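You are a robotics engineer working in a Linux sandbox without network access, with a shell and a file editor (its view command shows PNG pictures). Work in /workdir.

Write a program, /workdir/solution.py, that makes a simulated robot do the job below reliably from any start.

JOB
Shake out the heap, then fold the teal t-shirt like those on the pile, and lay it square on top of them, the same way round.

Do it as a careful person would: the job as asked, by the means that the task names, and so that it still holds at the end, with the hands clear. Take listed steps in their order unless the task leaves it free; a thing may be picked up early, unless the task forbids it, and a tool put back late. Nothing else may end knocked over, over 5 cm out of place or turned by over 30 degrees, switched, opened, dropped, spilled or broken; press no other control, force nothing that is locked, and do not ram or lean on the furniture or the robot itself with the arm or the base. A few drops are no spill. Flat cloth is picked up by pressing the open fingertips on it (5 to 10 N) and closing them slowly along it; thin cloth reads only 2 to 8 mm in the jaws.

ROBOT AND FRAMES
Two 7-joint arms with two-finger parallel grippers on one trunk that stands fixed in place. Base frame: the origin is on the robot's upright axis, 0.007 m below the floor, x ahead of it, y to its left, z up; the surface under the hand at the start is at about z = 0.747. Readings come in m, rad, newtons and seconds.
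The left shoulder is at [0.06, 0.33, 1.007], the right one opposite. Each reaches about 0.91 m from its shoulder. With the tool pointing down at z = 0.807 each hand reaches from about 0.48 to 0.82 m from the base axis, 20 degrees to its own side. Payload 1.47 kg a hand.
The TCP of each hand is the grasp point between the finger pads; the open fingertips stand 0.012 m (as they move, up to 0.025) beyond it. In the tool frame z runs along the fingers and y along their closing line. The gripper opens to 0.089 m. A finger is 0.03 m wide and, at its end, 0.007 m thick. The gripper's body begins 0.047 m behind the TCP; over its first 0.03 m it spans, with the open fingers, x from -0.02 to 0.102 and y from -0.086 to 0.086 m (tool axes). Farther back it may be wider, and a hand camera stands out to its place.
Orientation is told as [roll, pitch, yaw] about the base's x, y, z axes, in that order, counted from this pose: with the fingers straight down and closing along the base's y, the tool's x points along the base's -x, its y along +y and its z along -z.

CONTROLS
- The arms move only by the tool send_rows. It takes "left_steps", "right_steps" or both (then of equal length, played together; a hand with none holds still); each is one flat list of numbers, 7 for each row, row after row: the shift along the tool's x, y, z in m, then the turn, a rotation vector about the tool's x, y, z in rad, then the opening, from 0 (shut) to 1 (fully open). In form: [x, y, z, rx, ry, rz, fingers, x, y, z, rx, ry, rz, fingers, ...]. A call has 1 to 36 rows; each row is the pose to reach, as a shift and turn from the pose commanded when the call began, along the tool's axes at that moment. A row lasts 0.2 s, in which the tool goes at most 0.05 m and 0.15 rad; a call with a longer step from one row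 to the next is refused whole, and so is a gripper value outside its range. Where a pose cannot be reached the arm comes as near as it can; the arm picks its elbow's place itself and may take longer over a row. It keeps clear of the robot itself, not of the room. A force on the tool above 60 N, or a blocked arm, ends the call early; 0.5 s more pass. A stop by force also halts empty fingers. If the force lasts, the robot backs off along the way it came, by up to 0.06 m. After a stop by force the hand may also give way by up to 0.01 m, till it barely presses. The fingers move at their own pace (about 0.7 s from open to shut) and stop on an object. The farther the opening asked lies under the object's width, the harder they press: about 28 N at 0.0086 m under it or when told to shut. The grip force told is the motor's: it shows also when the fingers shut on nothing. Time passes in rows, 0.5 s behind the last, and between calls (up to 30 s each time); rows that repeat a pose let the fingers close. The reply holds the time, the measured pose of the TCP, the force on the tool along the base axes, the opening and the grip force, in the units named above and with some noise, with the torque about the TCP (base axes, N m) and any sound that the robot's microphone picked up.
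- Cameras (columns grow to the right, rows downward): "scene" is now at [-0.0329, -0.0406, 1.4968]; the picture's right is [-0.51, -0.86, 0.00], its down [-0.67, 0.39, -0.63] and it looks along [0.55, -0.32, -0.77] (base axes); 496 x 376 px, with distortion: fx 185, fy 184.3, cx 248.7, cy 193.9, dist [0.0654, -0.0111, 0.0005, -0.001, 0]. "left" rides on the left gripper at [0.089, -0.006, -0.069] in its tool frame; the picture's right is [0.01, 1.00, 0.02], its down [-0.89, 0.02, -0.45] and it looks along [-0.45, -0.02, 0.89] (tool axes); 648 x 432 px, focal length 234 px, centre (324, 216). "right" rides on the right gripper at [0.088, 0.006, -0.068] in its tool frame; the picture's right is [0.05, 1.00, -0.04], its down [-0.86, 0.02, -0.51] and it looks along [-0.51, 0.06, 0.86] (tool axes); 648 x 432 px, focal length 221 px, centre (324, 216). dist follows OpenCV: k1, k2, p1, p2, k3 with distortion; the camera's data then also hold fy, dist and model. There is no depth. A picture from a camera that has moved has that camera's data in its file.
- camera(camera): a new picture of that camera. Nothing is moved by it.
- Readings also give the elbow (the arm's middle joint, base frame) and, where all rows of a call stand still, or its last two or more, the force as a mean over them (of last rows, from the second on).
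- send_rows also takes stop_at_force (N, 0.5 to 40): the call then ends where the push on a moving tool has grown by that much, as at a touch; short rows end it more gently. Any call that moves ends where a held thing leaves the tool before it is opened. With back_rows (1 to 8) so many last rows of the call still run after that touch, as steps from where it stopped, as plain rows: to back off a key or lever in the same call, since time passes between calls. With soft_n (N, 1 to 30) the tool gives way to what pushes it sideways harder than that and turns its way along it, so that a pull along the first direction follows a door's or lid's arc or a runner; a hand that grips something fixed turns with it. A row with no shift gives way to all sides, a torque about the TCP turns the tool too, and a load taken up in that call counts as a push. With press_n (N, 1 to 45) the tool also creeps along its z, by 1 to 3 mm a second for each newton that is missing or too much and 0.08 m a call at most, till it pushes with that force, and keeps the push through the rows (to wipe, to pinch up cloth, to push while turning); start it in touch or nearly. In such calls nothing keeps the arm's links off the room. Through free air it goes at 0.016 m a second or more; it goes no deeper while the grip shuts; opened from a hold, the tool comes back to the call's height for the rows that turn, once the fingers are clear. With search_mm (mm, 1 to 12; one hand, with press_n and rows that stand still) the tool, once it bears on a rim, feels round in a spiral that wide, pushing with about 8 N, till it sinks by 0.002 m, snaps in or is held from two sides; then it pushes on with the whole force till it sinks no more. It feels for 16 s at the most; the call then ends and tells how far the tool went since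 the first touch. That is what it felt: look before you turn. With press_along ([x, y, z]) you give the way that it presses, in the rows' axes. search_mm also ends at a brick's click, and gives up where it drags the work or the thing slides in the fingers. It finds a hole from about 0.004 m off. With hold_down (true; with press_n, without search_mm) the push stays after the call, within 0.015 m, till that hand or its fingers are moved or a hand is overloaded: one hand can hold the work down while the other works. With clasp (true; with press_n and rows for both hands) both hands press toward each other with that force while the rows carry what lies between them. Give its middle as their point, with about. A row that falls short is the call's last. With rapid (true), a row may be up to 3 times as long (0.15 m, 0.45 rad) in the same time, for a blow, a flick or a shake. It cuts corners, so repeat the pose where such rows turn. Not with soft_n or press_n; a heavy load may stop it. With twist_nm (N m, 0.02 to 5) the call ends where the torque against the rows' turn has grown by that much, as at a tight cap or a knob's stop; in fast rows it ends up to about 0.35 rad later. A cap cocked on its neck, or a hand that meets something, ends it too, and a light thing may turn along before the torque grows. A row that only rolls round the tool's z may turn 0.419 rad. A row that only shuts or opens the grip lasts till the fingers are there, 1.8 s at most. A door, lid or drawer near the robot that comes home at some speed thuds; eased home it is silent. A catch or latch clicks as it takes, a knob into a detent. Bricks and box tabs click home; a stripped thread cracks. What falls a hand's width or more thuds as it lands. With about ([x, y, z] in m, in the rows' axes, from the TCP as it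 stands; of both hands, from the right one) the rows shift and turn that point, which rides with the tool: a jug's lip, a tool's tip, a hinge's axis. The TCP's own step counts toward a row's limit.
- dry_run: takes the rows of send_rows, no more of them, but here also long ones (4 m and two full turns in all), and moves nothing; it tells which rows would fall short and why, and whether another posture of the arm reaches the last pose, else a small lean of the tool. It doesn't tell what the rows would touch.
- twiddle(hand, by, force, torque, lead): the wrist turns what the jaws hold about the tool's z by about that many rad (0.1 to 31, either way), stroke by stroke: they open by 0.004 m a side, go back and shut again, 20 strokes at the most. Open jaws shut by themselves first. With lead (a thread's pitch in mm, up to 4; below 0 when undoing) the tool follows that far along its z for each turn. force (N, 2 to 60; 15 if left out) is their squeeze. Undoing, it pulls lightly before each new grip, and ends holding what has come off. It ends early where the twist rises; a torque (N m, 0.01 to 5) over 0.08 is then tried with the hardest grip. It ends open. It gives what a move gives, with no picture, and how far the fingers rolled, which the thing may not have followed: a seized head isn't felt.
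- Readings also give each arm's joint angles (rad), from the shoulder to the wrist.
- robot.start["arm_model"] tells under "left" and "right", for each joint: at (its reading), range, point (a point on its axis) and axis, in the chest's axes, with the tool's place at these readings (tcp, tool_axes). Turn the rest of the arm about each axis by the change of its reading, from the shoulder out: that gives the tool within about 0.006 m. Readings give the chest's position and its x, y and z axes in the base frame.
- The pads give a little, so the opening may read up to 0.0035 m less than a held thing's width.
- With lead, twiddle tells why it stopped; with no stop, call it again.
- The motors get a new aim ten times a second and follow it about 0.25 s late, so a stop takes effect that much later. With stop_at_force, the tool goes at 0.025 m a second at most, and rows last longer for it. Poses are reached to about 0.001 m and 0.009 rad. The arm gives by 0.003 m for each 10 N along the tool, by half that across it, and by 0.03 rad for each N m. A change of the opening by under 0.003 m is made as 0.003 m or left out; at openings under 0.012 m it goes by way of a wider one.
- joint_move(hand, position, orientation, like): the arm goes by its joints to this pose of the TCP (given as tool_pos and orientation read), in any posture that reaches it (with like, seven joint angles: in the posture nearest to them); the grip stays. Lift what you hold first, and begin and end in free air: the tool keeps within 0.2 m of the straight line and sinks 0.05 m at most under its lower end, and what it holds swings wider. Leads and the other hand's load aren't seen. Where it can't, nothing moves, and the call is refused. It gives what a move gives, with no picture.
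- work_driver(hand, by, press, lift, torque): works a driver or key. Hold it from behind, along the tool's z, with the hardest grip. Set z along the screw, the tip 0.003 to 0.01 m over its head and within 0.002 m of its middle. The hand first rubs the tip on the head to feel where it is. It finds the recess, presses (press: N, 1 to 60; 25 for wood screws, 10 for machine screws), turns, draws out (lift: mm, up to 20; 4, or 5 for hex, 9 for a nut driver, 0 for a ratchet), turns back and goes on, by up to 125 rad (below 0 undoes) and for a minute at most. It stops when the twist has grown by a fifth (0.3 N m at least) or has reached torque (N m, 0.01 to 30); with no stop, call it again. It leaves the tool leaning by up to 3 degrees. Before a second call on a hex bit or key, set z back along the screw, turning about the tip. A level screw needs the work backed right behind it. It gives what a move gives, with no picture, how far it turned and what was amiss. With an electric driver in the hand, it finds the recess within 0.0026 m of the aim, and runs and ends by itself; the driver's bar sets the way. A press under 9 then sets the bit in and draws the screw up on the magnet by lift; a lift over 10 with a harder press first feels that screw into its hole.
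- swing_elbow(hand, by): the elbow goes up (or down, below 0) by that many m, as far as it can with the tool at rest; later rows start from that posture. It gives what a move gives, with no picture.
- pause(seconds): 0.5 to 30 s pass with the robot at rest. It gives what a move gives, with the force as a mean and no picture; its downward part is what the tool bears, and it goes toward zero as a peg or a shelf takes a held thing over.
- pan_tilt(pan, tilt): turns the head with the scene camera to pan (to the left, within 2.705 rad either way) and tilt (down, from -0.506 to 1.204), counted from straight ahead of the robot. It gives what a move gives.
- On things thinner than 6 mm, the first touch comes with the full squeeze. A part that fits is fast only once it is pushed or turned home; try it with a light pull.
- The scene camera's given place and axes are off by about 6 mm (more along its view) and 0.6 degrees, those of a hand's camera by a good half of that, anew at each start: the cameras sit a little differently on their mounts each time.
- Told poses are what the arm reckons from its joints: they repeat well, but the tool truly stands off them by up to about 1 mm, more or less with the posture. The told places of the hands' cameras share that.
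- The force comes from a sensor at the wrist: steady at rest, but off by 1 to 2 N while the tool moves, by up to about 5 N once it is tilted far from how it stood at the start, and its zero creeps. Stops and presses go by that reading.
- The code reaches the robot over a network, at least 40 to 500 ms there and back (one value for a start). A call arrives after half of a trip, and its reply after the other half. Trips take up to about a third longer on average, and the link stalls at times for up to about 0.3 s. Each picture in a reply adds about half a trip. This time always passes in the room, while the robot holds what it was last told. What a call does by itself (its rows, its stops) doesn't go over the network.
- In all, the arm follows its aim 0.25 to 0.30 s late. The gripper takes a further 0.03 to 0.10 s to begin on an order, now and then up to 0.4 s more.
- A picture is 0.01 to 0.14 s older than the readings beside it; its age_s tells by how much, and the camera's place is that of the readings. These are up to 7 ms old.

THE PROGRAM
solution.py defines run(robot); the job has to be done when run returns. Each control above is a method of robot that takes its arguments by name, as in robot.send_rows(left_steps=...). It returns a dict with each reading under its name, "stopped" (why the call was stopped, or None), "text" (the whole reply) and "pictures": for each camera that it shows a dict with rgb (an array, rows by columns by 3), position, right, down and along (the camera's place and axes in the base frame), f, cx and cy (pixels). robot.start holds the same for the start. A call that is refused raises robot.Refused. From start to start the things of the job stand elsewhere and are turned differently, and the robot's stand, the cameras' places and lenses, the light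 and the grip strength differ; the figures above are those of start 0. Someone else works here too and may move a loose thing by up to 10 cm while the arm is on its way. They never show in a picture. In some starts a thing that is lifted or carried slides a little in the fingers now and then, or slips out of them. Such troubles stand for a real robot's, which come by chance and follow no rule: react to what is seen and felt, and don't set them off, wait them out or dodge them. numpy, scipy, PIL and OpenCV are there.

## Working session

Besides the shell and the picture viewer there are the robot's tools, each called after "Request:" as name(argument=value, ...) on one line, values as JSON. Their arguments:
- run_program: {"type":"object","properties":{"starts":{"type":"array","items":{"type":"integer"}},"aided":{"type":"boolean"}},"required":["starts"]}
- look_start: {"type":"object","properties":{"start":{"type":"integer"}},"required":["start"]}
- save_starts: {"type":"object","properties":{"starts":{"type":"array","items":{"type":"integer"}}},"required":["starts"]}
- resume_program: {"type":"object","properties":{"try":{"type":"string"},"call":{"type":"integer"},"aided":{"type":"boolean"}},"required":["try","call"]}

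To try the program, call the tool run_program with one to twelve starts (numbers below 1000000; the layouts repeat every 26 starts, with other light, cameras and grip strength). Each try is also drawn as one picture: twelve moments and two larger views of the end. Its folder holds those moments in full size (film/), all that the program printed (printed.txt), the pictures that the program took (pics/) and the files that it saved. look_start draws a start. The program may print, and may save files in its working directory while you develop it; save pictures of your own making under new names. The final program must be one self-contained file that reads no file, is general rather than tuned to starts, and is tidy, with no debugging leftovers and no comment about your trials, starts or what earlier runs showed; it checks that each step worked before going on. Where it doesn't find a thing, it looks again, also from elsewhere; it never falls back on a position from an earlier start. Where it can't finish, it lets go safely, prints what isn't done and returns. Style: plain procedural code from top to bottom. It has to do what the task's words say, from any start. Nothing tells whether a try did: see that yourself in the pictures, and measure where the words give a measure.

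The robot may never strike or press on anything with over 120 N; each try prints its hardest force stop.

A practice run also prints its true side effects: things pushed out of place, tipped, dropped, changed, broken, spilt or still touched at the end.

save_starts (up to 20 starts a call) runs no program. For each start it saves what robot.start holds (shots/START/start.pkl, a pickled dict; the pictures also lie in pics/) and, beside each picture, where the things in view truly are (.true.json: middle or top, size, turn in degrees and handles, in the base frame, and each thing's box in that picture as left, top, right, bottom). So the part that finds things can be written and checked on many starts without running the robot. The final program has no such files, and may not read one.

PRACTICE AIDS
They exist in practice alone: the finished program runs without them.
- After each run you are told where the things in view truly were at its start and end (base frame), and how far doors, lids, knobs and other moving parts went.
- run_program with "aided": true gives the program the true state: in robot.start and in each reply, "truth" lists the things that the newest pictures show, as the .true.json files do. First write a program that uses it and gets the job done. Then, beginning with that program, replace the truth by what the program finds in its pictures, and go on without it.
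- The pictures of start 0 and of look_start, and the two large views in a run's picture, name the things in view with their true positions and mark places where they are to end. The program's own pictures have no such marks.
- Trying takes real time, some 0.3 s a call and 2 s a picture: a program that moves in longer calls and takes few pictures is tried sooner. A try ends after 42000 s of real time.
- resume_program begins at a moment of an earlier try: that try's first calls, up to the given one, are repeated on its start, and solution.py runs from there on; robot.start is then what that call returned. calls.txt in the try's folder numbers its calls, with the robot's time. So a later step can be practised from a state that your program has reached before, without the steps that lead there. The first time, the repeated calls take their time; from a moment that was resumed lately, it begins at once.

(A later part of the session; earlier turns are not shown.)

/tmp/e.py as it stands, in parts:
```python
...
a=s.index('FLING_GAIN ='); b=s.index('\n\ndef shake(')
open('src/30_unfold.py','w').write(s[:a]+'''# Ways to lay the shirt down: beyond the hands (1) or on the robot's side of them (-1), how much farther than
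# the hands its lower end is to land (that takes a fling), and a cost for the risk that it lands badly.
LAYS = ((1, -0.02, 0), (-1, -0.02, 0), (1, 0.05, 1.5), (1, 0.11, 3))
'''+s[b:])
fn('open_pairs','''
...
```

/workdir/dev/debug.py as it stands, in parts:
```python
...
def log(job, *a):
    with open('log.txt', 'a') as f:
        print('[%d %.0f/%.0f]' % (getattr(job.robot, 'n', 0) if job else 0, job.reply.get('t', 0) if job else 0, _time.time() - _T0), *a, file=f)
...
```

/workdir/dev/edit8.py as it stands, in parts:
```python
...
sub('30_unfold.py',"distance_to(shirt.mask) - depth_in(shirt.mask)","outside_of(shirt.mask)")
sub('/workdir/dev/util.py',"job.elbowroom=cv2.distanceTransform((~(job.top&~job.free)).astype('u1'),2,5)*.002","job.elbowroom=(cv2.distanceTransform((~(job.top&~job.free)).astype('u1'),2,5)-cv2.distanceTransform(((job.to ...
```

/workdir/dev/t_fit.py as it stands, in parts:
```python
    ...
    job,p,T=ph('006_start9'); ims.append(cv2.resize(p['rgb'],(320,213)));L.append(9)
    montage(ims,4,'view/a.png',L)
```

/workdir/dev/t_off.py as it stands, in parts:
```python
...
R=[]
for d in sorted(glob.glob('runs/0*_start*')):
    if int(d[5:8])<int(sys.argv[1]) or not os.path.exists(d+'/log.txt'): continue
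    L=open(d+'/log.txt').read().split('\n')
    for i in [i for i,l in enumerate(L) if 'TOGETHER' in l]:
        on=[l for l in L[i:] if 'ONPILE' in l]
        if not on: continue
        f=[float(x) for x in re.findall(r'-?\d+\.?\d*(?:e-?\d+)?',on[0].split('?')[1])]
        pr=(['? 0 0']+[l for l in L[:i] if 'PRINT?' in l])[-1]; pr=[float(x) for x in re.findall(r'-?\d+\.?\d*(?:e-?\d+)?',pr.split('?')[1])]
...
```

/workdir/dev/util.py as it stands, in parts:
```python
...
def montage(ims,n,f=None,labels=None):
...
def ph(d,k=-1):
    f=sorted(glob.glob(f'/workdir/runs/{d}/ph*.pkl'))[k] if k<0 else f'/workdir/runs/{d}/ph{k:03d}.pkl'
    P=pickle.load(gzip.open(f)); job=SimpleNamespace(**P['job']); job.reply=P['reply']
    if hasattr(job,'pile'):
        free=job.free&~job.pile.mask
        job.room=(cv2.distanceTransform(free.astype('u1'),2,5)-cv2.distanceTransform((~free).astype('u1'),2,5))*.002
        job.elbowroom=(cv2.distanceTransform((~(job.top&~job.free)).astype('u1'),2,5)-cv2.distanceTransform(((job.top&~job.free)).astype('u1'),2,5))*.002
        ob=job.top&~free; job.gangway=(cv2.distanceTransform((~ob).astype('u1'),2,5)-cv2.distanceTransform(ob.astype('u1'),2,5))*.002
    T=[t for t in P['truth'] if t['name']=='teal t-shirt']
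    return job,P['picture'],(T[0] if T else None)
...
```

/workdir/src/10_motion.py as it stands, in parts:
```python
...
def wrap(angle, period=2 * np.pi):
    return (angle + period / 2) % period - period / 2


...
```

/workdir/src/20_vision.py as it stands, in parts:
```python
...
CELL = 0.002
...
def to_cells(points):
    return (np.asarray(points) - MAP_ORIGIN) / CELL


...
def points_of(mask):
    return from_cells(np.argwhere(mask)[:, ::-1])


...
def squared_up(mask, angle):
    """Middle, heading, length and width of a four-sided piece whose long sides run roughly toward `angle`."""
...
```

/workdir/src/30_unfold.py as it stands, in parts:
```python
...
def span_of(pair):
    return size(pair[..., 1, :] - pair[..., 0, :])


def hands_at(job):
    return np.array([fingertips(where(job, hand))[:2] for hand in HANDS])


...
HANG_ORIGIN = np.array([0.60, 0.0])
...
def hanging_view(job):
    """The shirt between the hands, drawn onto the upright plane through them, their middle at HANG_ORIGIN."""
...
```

```bash
cd /workdir && cat > dev/t_skew.py <<'EOF'
from t_fit import *
R=[];ims=[];LB=[]
for d in sorted(glob.glob('runs/0*_start*')):
    if int(d[5:8])<int(sys.argv[1]) or not os.path.exists(d+'/log.txt'): continue
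    L=open(d+'/log.txt').read().split('\n')
    for i in [i for i,l in enumerate(L) if 'TOGETHER' in l]:
        on=[j for j in range(i,len(L)) if 'ONPILE' in L[j]]
        if not on: continue
        nums=lambda s:[float(x) for x in re.findall(r'-?\d+\.?\d*(?:e-?\d+)?',s)]
        f=nums(L[on[0]].split('?')[1])
        pr=nums((['? 0 0']+[l for l in L[:i] if 'PRINT?' in l])[-1].split('?')[1])
        k=int([l for l in L[:i] if ' photo ' in l][-1].split(' photo ')[1].split()[0])
        job,p,T=ph(d[5:],k); h=hanging_view(job)
        ang=wrap(nums(L[on[0]-1].split('PILE')[1])[2]-job.pile.angle)
        P=points_of(h.mask)-HANG_ORIGIN; Q=(points_of(h.print)-HANG_ORIGIN).mean(0)
        b=squared_up(h.mask,np.pi/2)
        lat=f[3]-pr[1]
        R.append((lat,f[2]-pr[0],ang,b.angle-np.pi/2,Q[0]+pr[1],Q[1]-pr[0],b.centre[0]-HANG_ORIGIN[0]))
        c=to_cells(HANG_ORIGIN).astype(int); im=h.colours.clip(0,255).astype('u1').copy()
        cv2.drawContours(im,cv2.findContours(h.mask.astype('u1'),1,1)[0],-1,(255,255,0),1)
        s=span_of(hands_at(job))/2
        for sx in(-s,s): cv2.circle(im,(int(c[0]+sx/CELL),int(c[1])),2,(255,0,0),-1)
        ims.append((lat,cv2.resize(im[c[1]-125:c[1]+25,c[0]-70:c[0]+70][::-1],None,fx=1.5,fy=1.5),'%s %d %d'%(d[-3:],1000*lat,1000*(f[2]-pr[0]))))
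R=np.array(R); print(R[np.argsort(R[:,0])]); print(np.corrcoef(R.T)[:3])
ims.sort(key=lambda r:r[0]); montage([r[1] for r in ims],8,'view/a.png',[r[2] for r in ims])
EOF
python3 dev/t_skew.py 32
```

```text
Traceback (most recent call last):
  File "/workdir/dev/t_skew.py", line 13, in <module>
    job,p,T=ph(d[5:],k); h=hanging_view(job)
                           ~~~~~~~~~~~~^^^^^
  File "<string>", line 887, in hanging_view
AttributeError: 'types.SimpleNamespace' object has no attribute 'robot'. Did you mean: 'room'?
```

View /workdir/view/a.png

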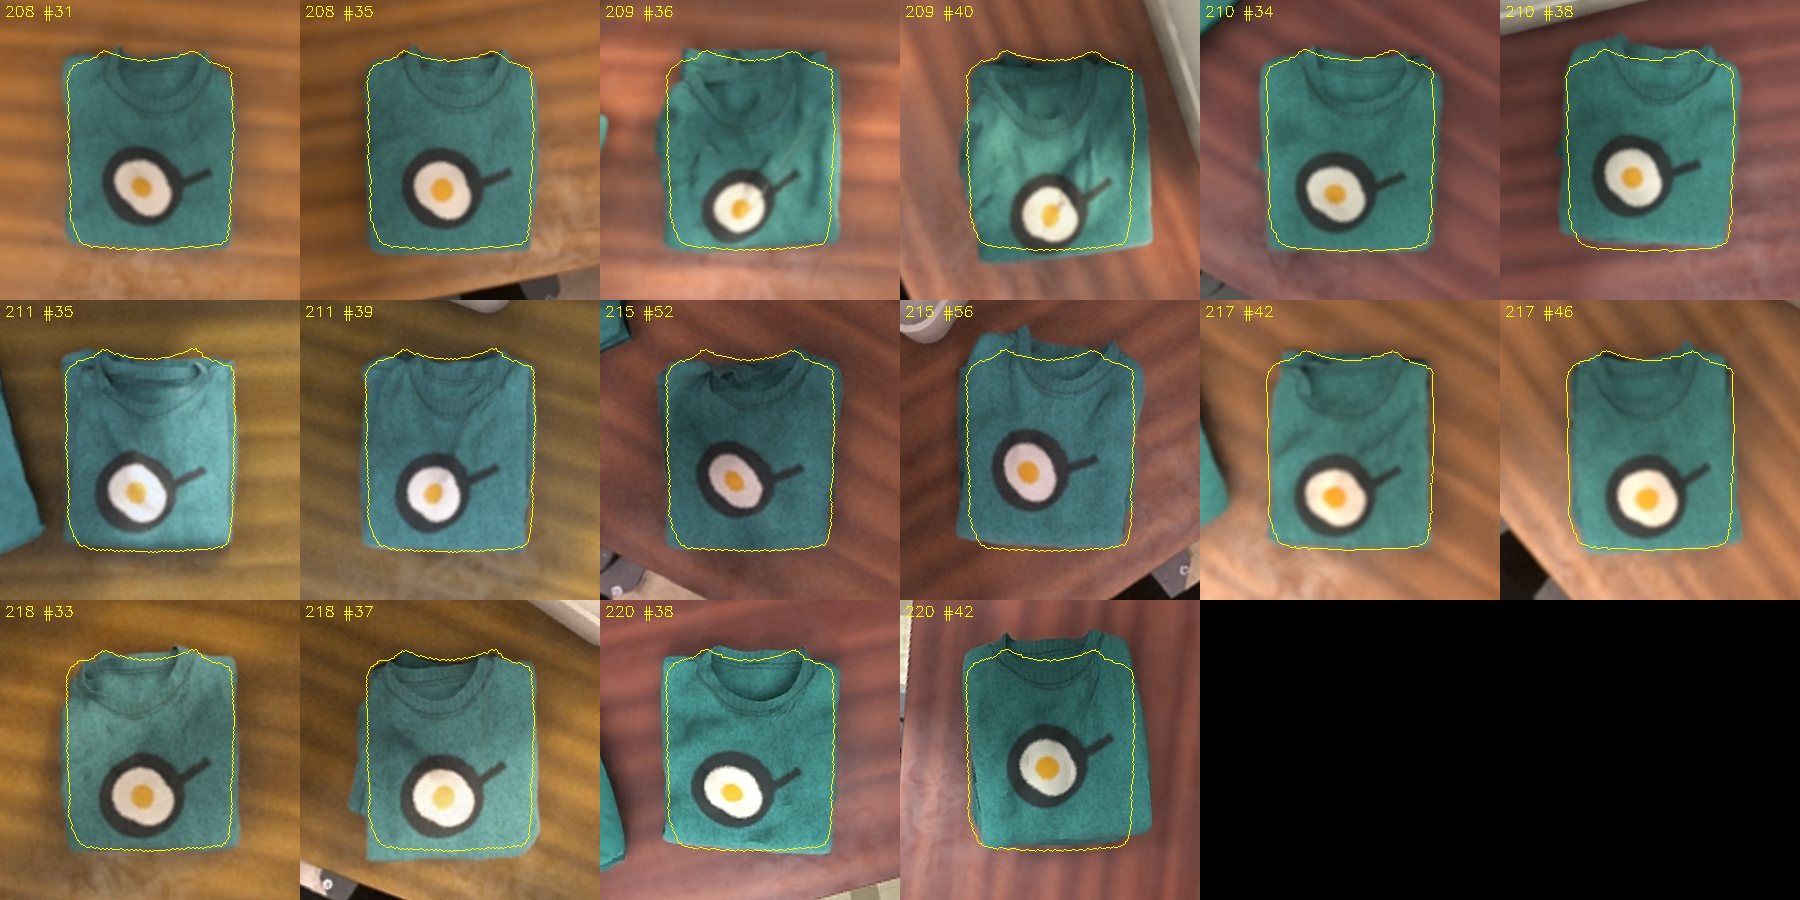

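```bash
cd /workdir && python3 - <<'EOF'
s=open('dev/util.py').read()
s=s.replace("    T=[t for t in P['truth']","    job.robot=SimpleNamespace(camera=lambda camera:dict(pictures={camera:P['picture']}))\n    T=[t for t in P['truth']")
open('dev/util.py','w').write(s)
EOF
python3 dev/t_skew.py 32
```

```text
[[-0.015  0.026  0.111  0.002 -0.012 -0.11  -0.005]
 [-0.014  0.01  -0.005  0.021 -0.007 -0.102 -0.015]
 [-0.014 -0.001  0.032  0.029    nan    nan -0.003]
 [-0.012 -0.022 -0.022  0.1    0.009 -0.148  0.011]
 [-0.011 -0.008 -0.034  0.008 -0.012 -0.131 -0.001]
 [-0.01  -0.032  0.06   0.055  0.007 -0.165  0.011]
 [-0.009 -0.001  0.046  0.059 -0.013 -0.123 -0.004]
 [-0.007 -0.006  0.035  0.001  0.002 -0.122  0.013]
 [-0.006 -0.001  0.043  0.01  -0.015 -0.093 -0.004]
 [-0.002 -0.01   0.05   0.054 -0.008 -0.126  0.001]
 [-0.002 -0.014  0.036  0.076 -0.01  -0.069 -0.007]
 [-0.002  0.016 -0.04  -0.033 -0.004 -0.105 -0.   ]
 [-0.001 -0.002 -0.019 -0.061 -0.009 -0.12  -0.018]
 [-0.    -0.006 -0.025  0.041  0.012 -0.135  0.005]
 [ 0.001  0.003  0.001  0.05  -0.016 -0.128 -0.012]
 [ 0.001 -0.016 -0.034 -0.094 -0.018 -0.117 -0.004]
 [ 0.001 -0.003  0.    -0.015 -0.003 -0.116  0.01 ]
 [ 0.001  0.034 -0.017  0.056 -0.011 -0.081 -0.004]
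 [ 0.003  0.018 -0.061 -0.065 -0.004 -0.114  0.004]
 [ 0.003  0.01  -0.012 -0.093 -0.014 -0.11  -0.005]
 [ 0.004 -0.001 -0.068 -0.04  -0.011 -0.124 -0.004]
 [ 0.006  0.01  -0.046  0.087 -0.011 -0.105 -0.006]
 [ 0.015  0.    -0.087 -0.18  -0.002 -0.131 -0.014]]
[[ 1.     0.162 -0.67  -0.523    nan    nan -0.238]
 [ 0.162  1.    -0.111 -0.166    nan    nan -0.364]
 [-0.67  -0.111  1.     0.476    nan    nan  0.173]]/workdir/dev/t_skew.py:15: RuntimeWarning: Mean of empty slice.
  P=points_of(h.mask)-HANG_ORIGIN; Q=(points_of(h.print)-HANG_ORIGIN).mean(0)
numpy/_core/_methods.py:136: RuntimeWarning: invalid value encountered in divide
  ret = um.true_divide(
```

View /workdir/view/a.png

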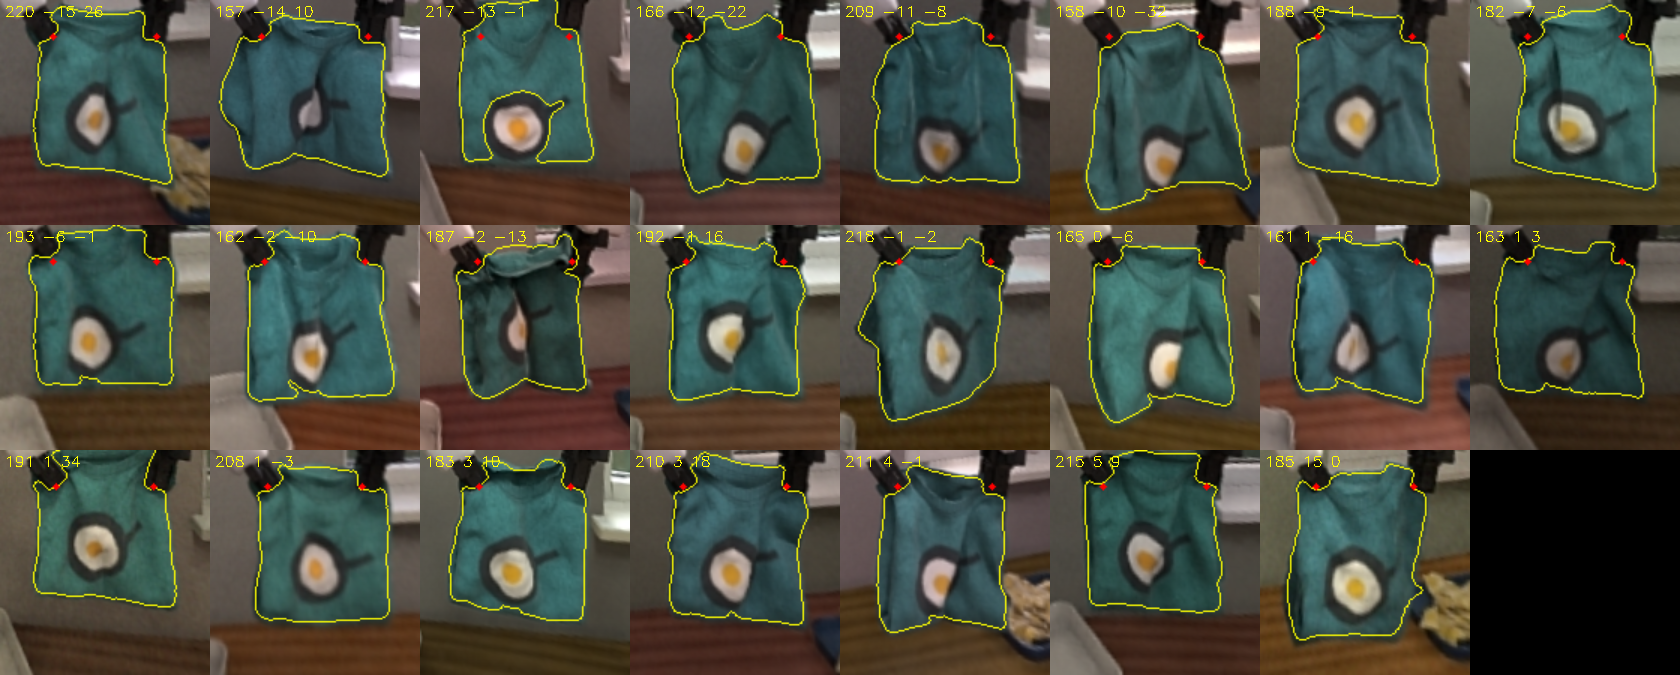

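```bash
cd /workdir && cat dev/seq.py | head -30; python3 dev/seq.py 0.8 8 150 034_start213:21,23,25,27,29 034_start215:17,26,31 034_start214:17,19,21,23,25,27,28 034_start216:17,19,20,22,24,26,27,28
```

```text
# seq.py scale ncol half run:first:last ...   ortho crops of the hand photos, centred on the true shirt
from t_fit import *
sc=float(sys.argv[1]); n=int(sys.argv[2]); half=float(sys.argv[3])
ims=[];L=[]
for a in sys.argv[4:]:
    d,*r=a.split(':'); fs=sorted(glob.glob(f'runs/{d}/ph*.pkl'))
    ks=[int(f[-7:-4]) for f in fs]
    if len(r)==2: ks=[k for k in ks if int(r[0])<=k<=int(r[1])] if int(r[0])>0 else ks[int(r[0]):]
    elif len(r)==1: ks=[int(k) if int(k)>0 else ks[int(k)] for k in r[0].split(',')]
    for k in ks:
        P=pickle.load(gzip.open(f'runs/{d}/ph{k:03d}.pkl')); p=P['picture']; job=SimpleNamespace(**P['job'])
        T=[t for t in P['truth'] if t['name']=='teal t-shirt']
        N=int(2*half/0.002*sc)
        if P['hand']=='scene':
            c=proj(p,T[0]['centre'] if T else P['reply']['right_tool_pos'])[0].astype(int); h=int(half*330)
            im=cv2.resize(np.pad(p['rgb'],((h,h),(h,h),(0,0)))[c[1]:c[1]+2*h,c[0]:c[0]+2*h],(N,N),interpolation=cv2.INTER_CUBIC)
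        else:
            c=T[0]['centre'] if T else p['position']
            im=ortho(p,job.table+.01,c[0]-half,c[0]+half,c[1]-half,c[1]+half,0.002/sc)
            if T and os.environ.get('MARK'):
                for q,col in zip(T[0]['own_corners']+[T[0]['neck']],[(255,0,0)]*2+[(255,255,0)]*2+[(255,255,255)]):
                    cv2.circle(im,(int((c[1]+half-q[1])/.002*sc),int((c[0]+half-q[0])/.002*sc)),3,col,1)
        ims.append(im);L.append(d.split('start')[1]+' #%d'%k)
montage(ims,n,'view/a.png',L)Traceback (most recent call last):
  File "/workdir/dev/seq.py", line 19, in <module>
    im=ortho(p,job.table+.01,c[0]-half,c[0]+half,c[1]-half,c[1]+half,0.002/sc)
  File "/workdir/dev/util.py", line 10, in ortho
    X,Y=np.meshgrid(np.arange(x1,x0,-res),np.arange(y1,y0,-res),indexing='ij')
        ~~~~~~~~~~~^^^^^^^^^^^^^^^^^^^^^^^^^^^^^^^^^^^^^^^^^^^^^^^^^^^^^^^^^^^
    output = tuple(x.copy() for x in output)
    output = tuple(x.copy() for x in output)
                   ~~~~~~^^
numpy._core._exceptions._ArrayMemoryError: Unable to allocate 107. GiB for an array with shape (120000, 120000) and data type float64
```

View /workdir/view/a.png

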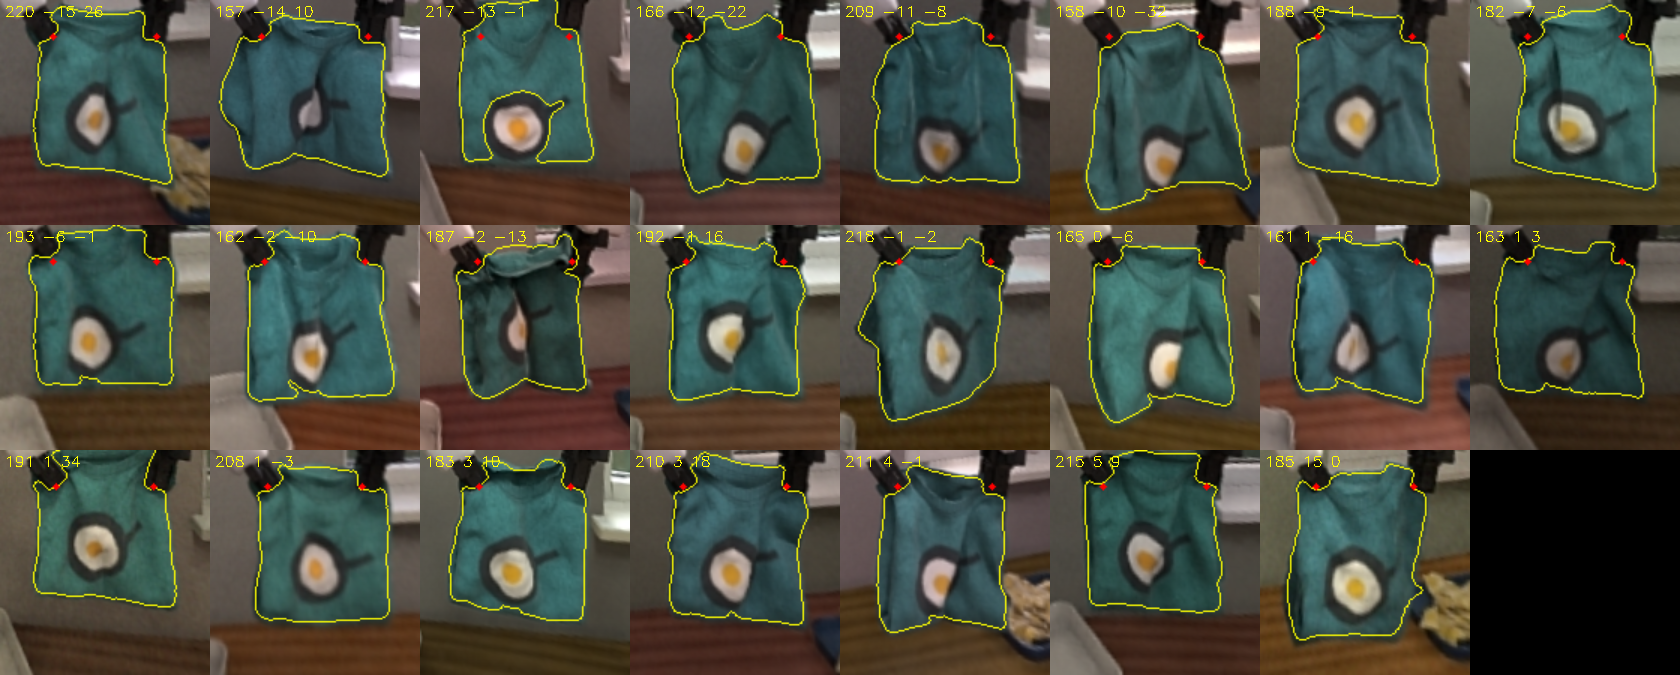

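```bash
cd /workdir && python3 dev/seq.py 0.75 8 0.3 034_start213:21,23,25,27,29 034_start215:17,26,31 034_start214:17,19,21,23,25,26,27,28 034_start216:17,19,20,22,24,26,27,28 && echo ok
```

```text
ok
```

View /workdir/view/a.png

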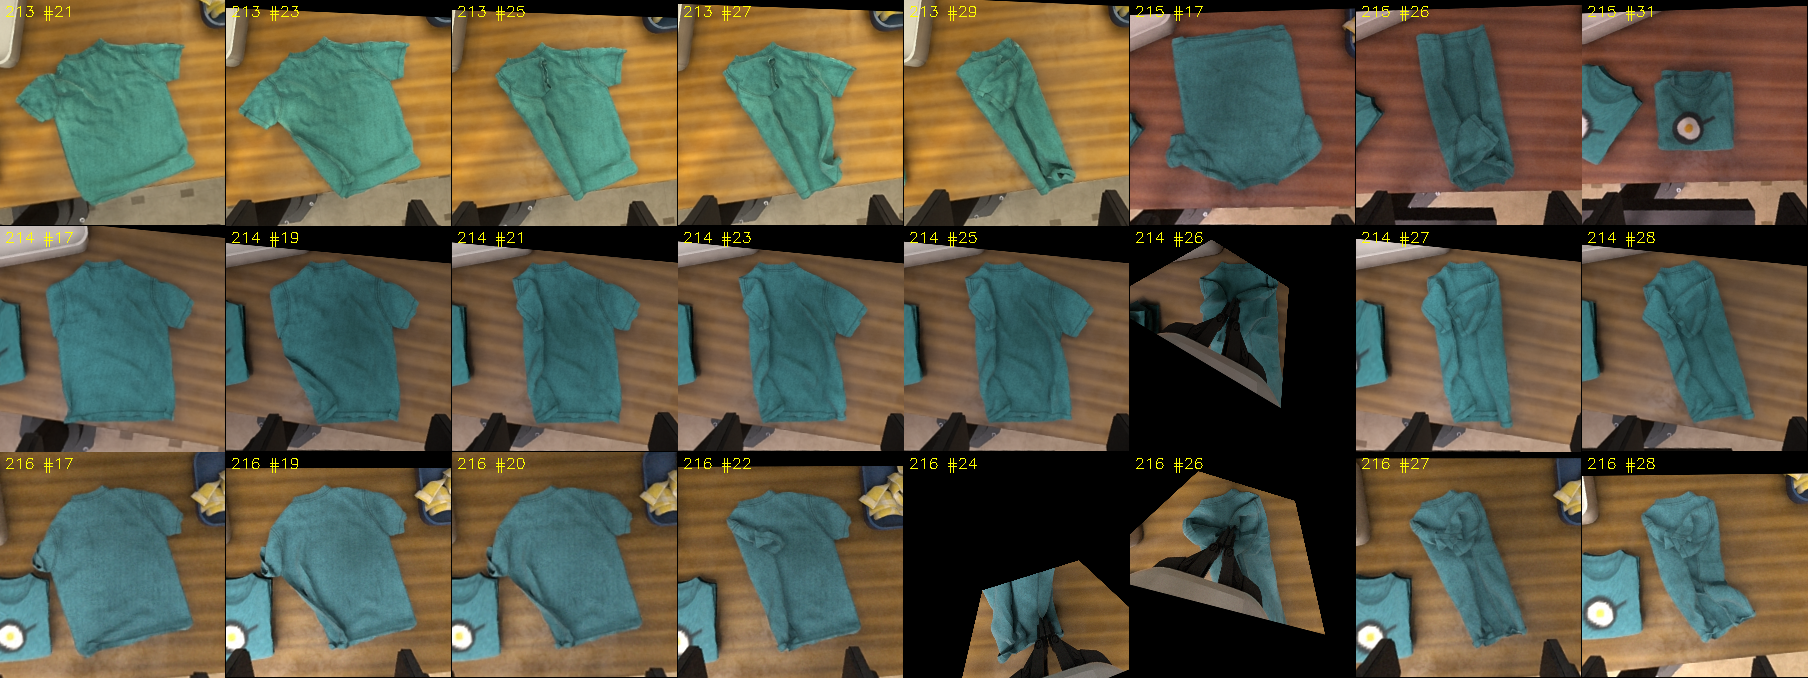

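```bash
cd /workdir && python3 dev/seq.py 0.5 9 0.38 034_start212:8:33 && grep -v " mv \|photo\|MOVED" runs/034_start212/log.txt | cut -c1-170 | sed 's/\(\.[0-9]\{3\}\)[0-9]*/\1/g' | tail -n +5
```

```text
[33 84/371] ROPE 0.409 [0.748]
[33 84/371] SINGLE end [ 0.512 -0.332] 0.024
[41 119/685] ROPE 0.402 [0.598]
[41 119/685] PAIR 'ends' [ 0.524 -0.336  0.59  -0.733]
[47 144/968] HANG span 0.416 open 0.371 error 0.013 print 0.0 []
[47 144/968] LAY 0.048 [ 0.566 -0.441] -1.119 way -1 gain -0.02 depth 0.163 span 0.404 [0.067 0.049 1.539 3.016]
[52 163/1107] ROPE 0.340 0.185 [  0.264 269.77 ]
[52 163/1107] PAIR 'ends' [ 0.49  -0.243  0.506 -0.583]
[58 187/1425] HANG span 0.355 open 0.390 error 0.014 print 0.001 []
[58 187/1425] LAY 0.065 [ 0.484 -0.403] -1.153 way 1 gain -0.02 depth 0.225 span 0.343 [0.066 0.166 1.527 3.019]
[64 205/1544] ROPE 0.409 0.214 [ 28.284 220.821]
[64 205/1545] SINGLE tip [ 0.64  -0.384] 0.005
[72 241/1900] ROPE 0.279 [73.736]
[72 241/1900] SINGLE end [ 0.59  -0.438] 0.011
[80 273/2156] ROPE 0.470 [0.019]
[80 273/2156] PAIR 'ends' [ 0.47  -0.281  0.587 -0.737]
[93 321/2620] ROPE 0.462 [0.109]
[93 321/2620] PAIR 'ends' [ 0.532 -0.274  0.595 -0.732]
[99 346/2999] HANG span 0.484 open 0.540 error 0.006 print 0.000 ['hem', 'hem']
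[99 346/3000] LAY 4.147 [ 0.485 -0.509] -1.311 way 1 gain -0.02 depth 0.193 span 0.472 [4.147 6.795 5.559 7.031]
[106 366/3185] CREASED 0.005 [('hem', 899.1), ('hem', 291.3), ('sleeves', 355.3), ('sleeves', 0.7)]
[106 366/3185] ROPE 0.318 0.308 [ 15.96  158.505]
[106 366/3185] SINGLE tip [ 0.69  -0.532] 0.018
[116 398/3465] ROPE 0.444 [0.042]
[116 398/3465] PAIR 'ends' [ 0.419 -0.326  0.586 -0.738]
[122 426/3797] HANG span 0.471 open 0.617 error 0.006 print 0.0 ['hem', 'hem', 'sleeves', 'sleeves']
[122 426/3797] LAY 1.394 [ 0.664 -0.449] -1.280 way -1 gain -0.02 depth 0.241 span 0.459 [3.913 1.395 5.355 6.801]
[127 446/3967] CREASED 0.004 [('hem', 296.2), ('hem', 944.4)]
[127 446/3967] ROPE 0.387 0.280 [  0.388 258.937]
[127 446/3967] PAIR 'ends' [ 0.63  -0.229  0.491 -0.59 ]
[133 467/4249] HANG span 0.412 open 0.754 error 0.002 print 0.004 ['hem', 'hem']
[133 467/4249] LAY 4.261 [ 0.465 -0.496] -1.373 way 1 gain -0.02 depth 0.291 span 0.400 [4.262 7.23  5.659 7.095]
[141 490/4376] CREASED 0.002 [('hem', 704.8), ('hem', 540.5)]
[141 490/4376] ROPE 0.431 0.274 [  7.485 473.35 ]
[141 490/4376] SINGLE tip [ 0.682 -0.278] 0.014
[149 519/4561] ROPE 0.470 [0.021]
[149 519/4561] PAIR 'ends' [ 0.468 -0.284  0.593 -0.737]
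[155 544/4774] HANG span 0.506 open 0.551 error 0.006 print 0.001 ['sleeves', 'sleeves']
[155 544/4774] LAY 1.172 [ 0.659 -0.399] -1.487 way -1 gain -0.02 depth 0.239 span 0.494 [1.42  1.173 2.885 4.36 ]
[163 569/4891] PILE [ 0.518 -0.101] -0.799 0.215 0.175 print [ 0.499 -0.062]
[163 569/4891] CREASED 0.006 [('sleeves', 876.7), ('sleeves', 0.0)]
[163 569/4891] PAIR 'sleeves' [ 0.45  -0.285  0.716 -0.642]
[169 595/5092] HANG span 0.487 open 0.749 error 0.003 print 0.004 ['hem', 'hem', 'sleeves', 'sleeves']
[169 595/5093] LAY 1.199 [ 0.481 -0.449] -1.256 way 1 gain -0.02 depth 0.297 span 0.475 [1.199 3.064 2.602 4.023]
```

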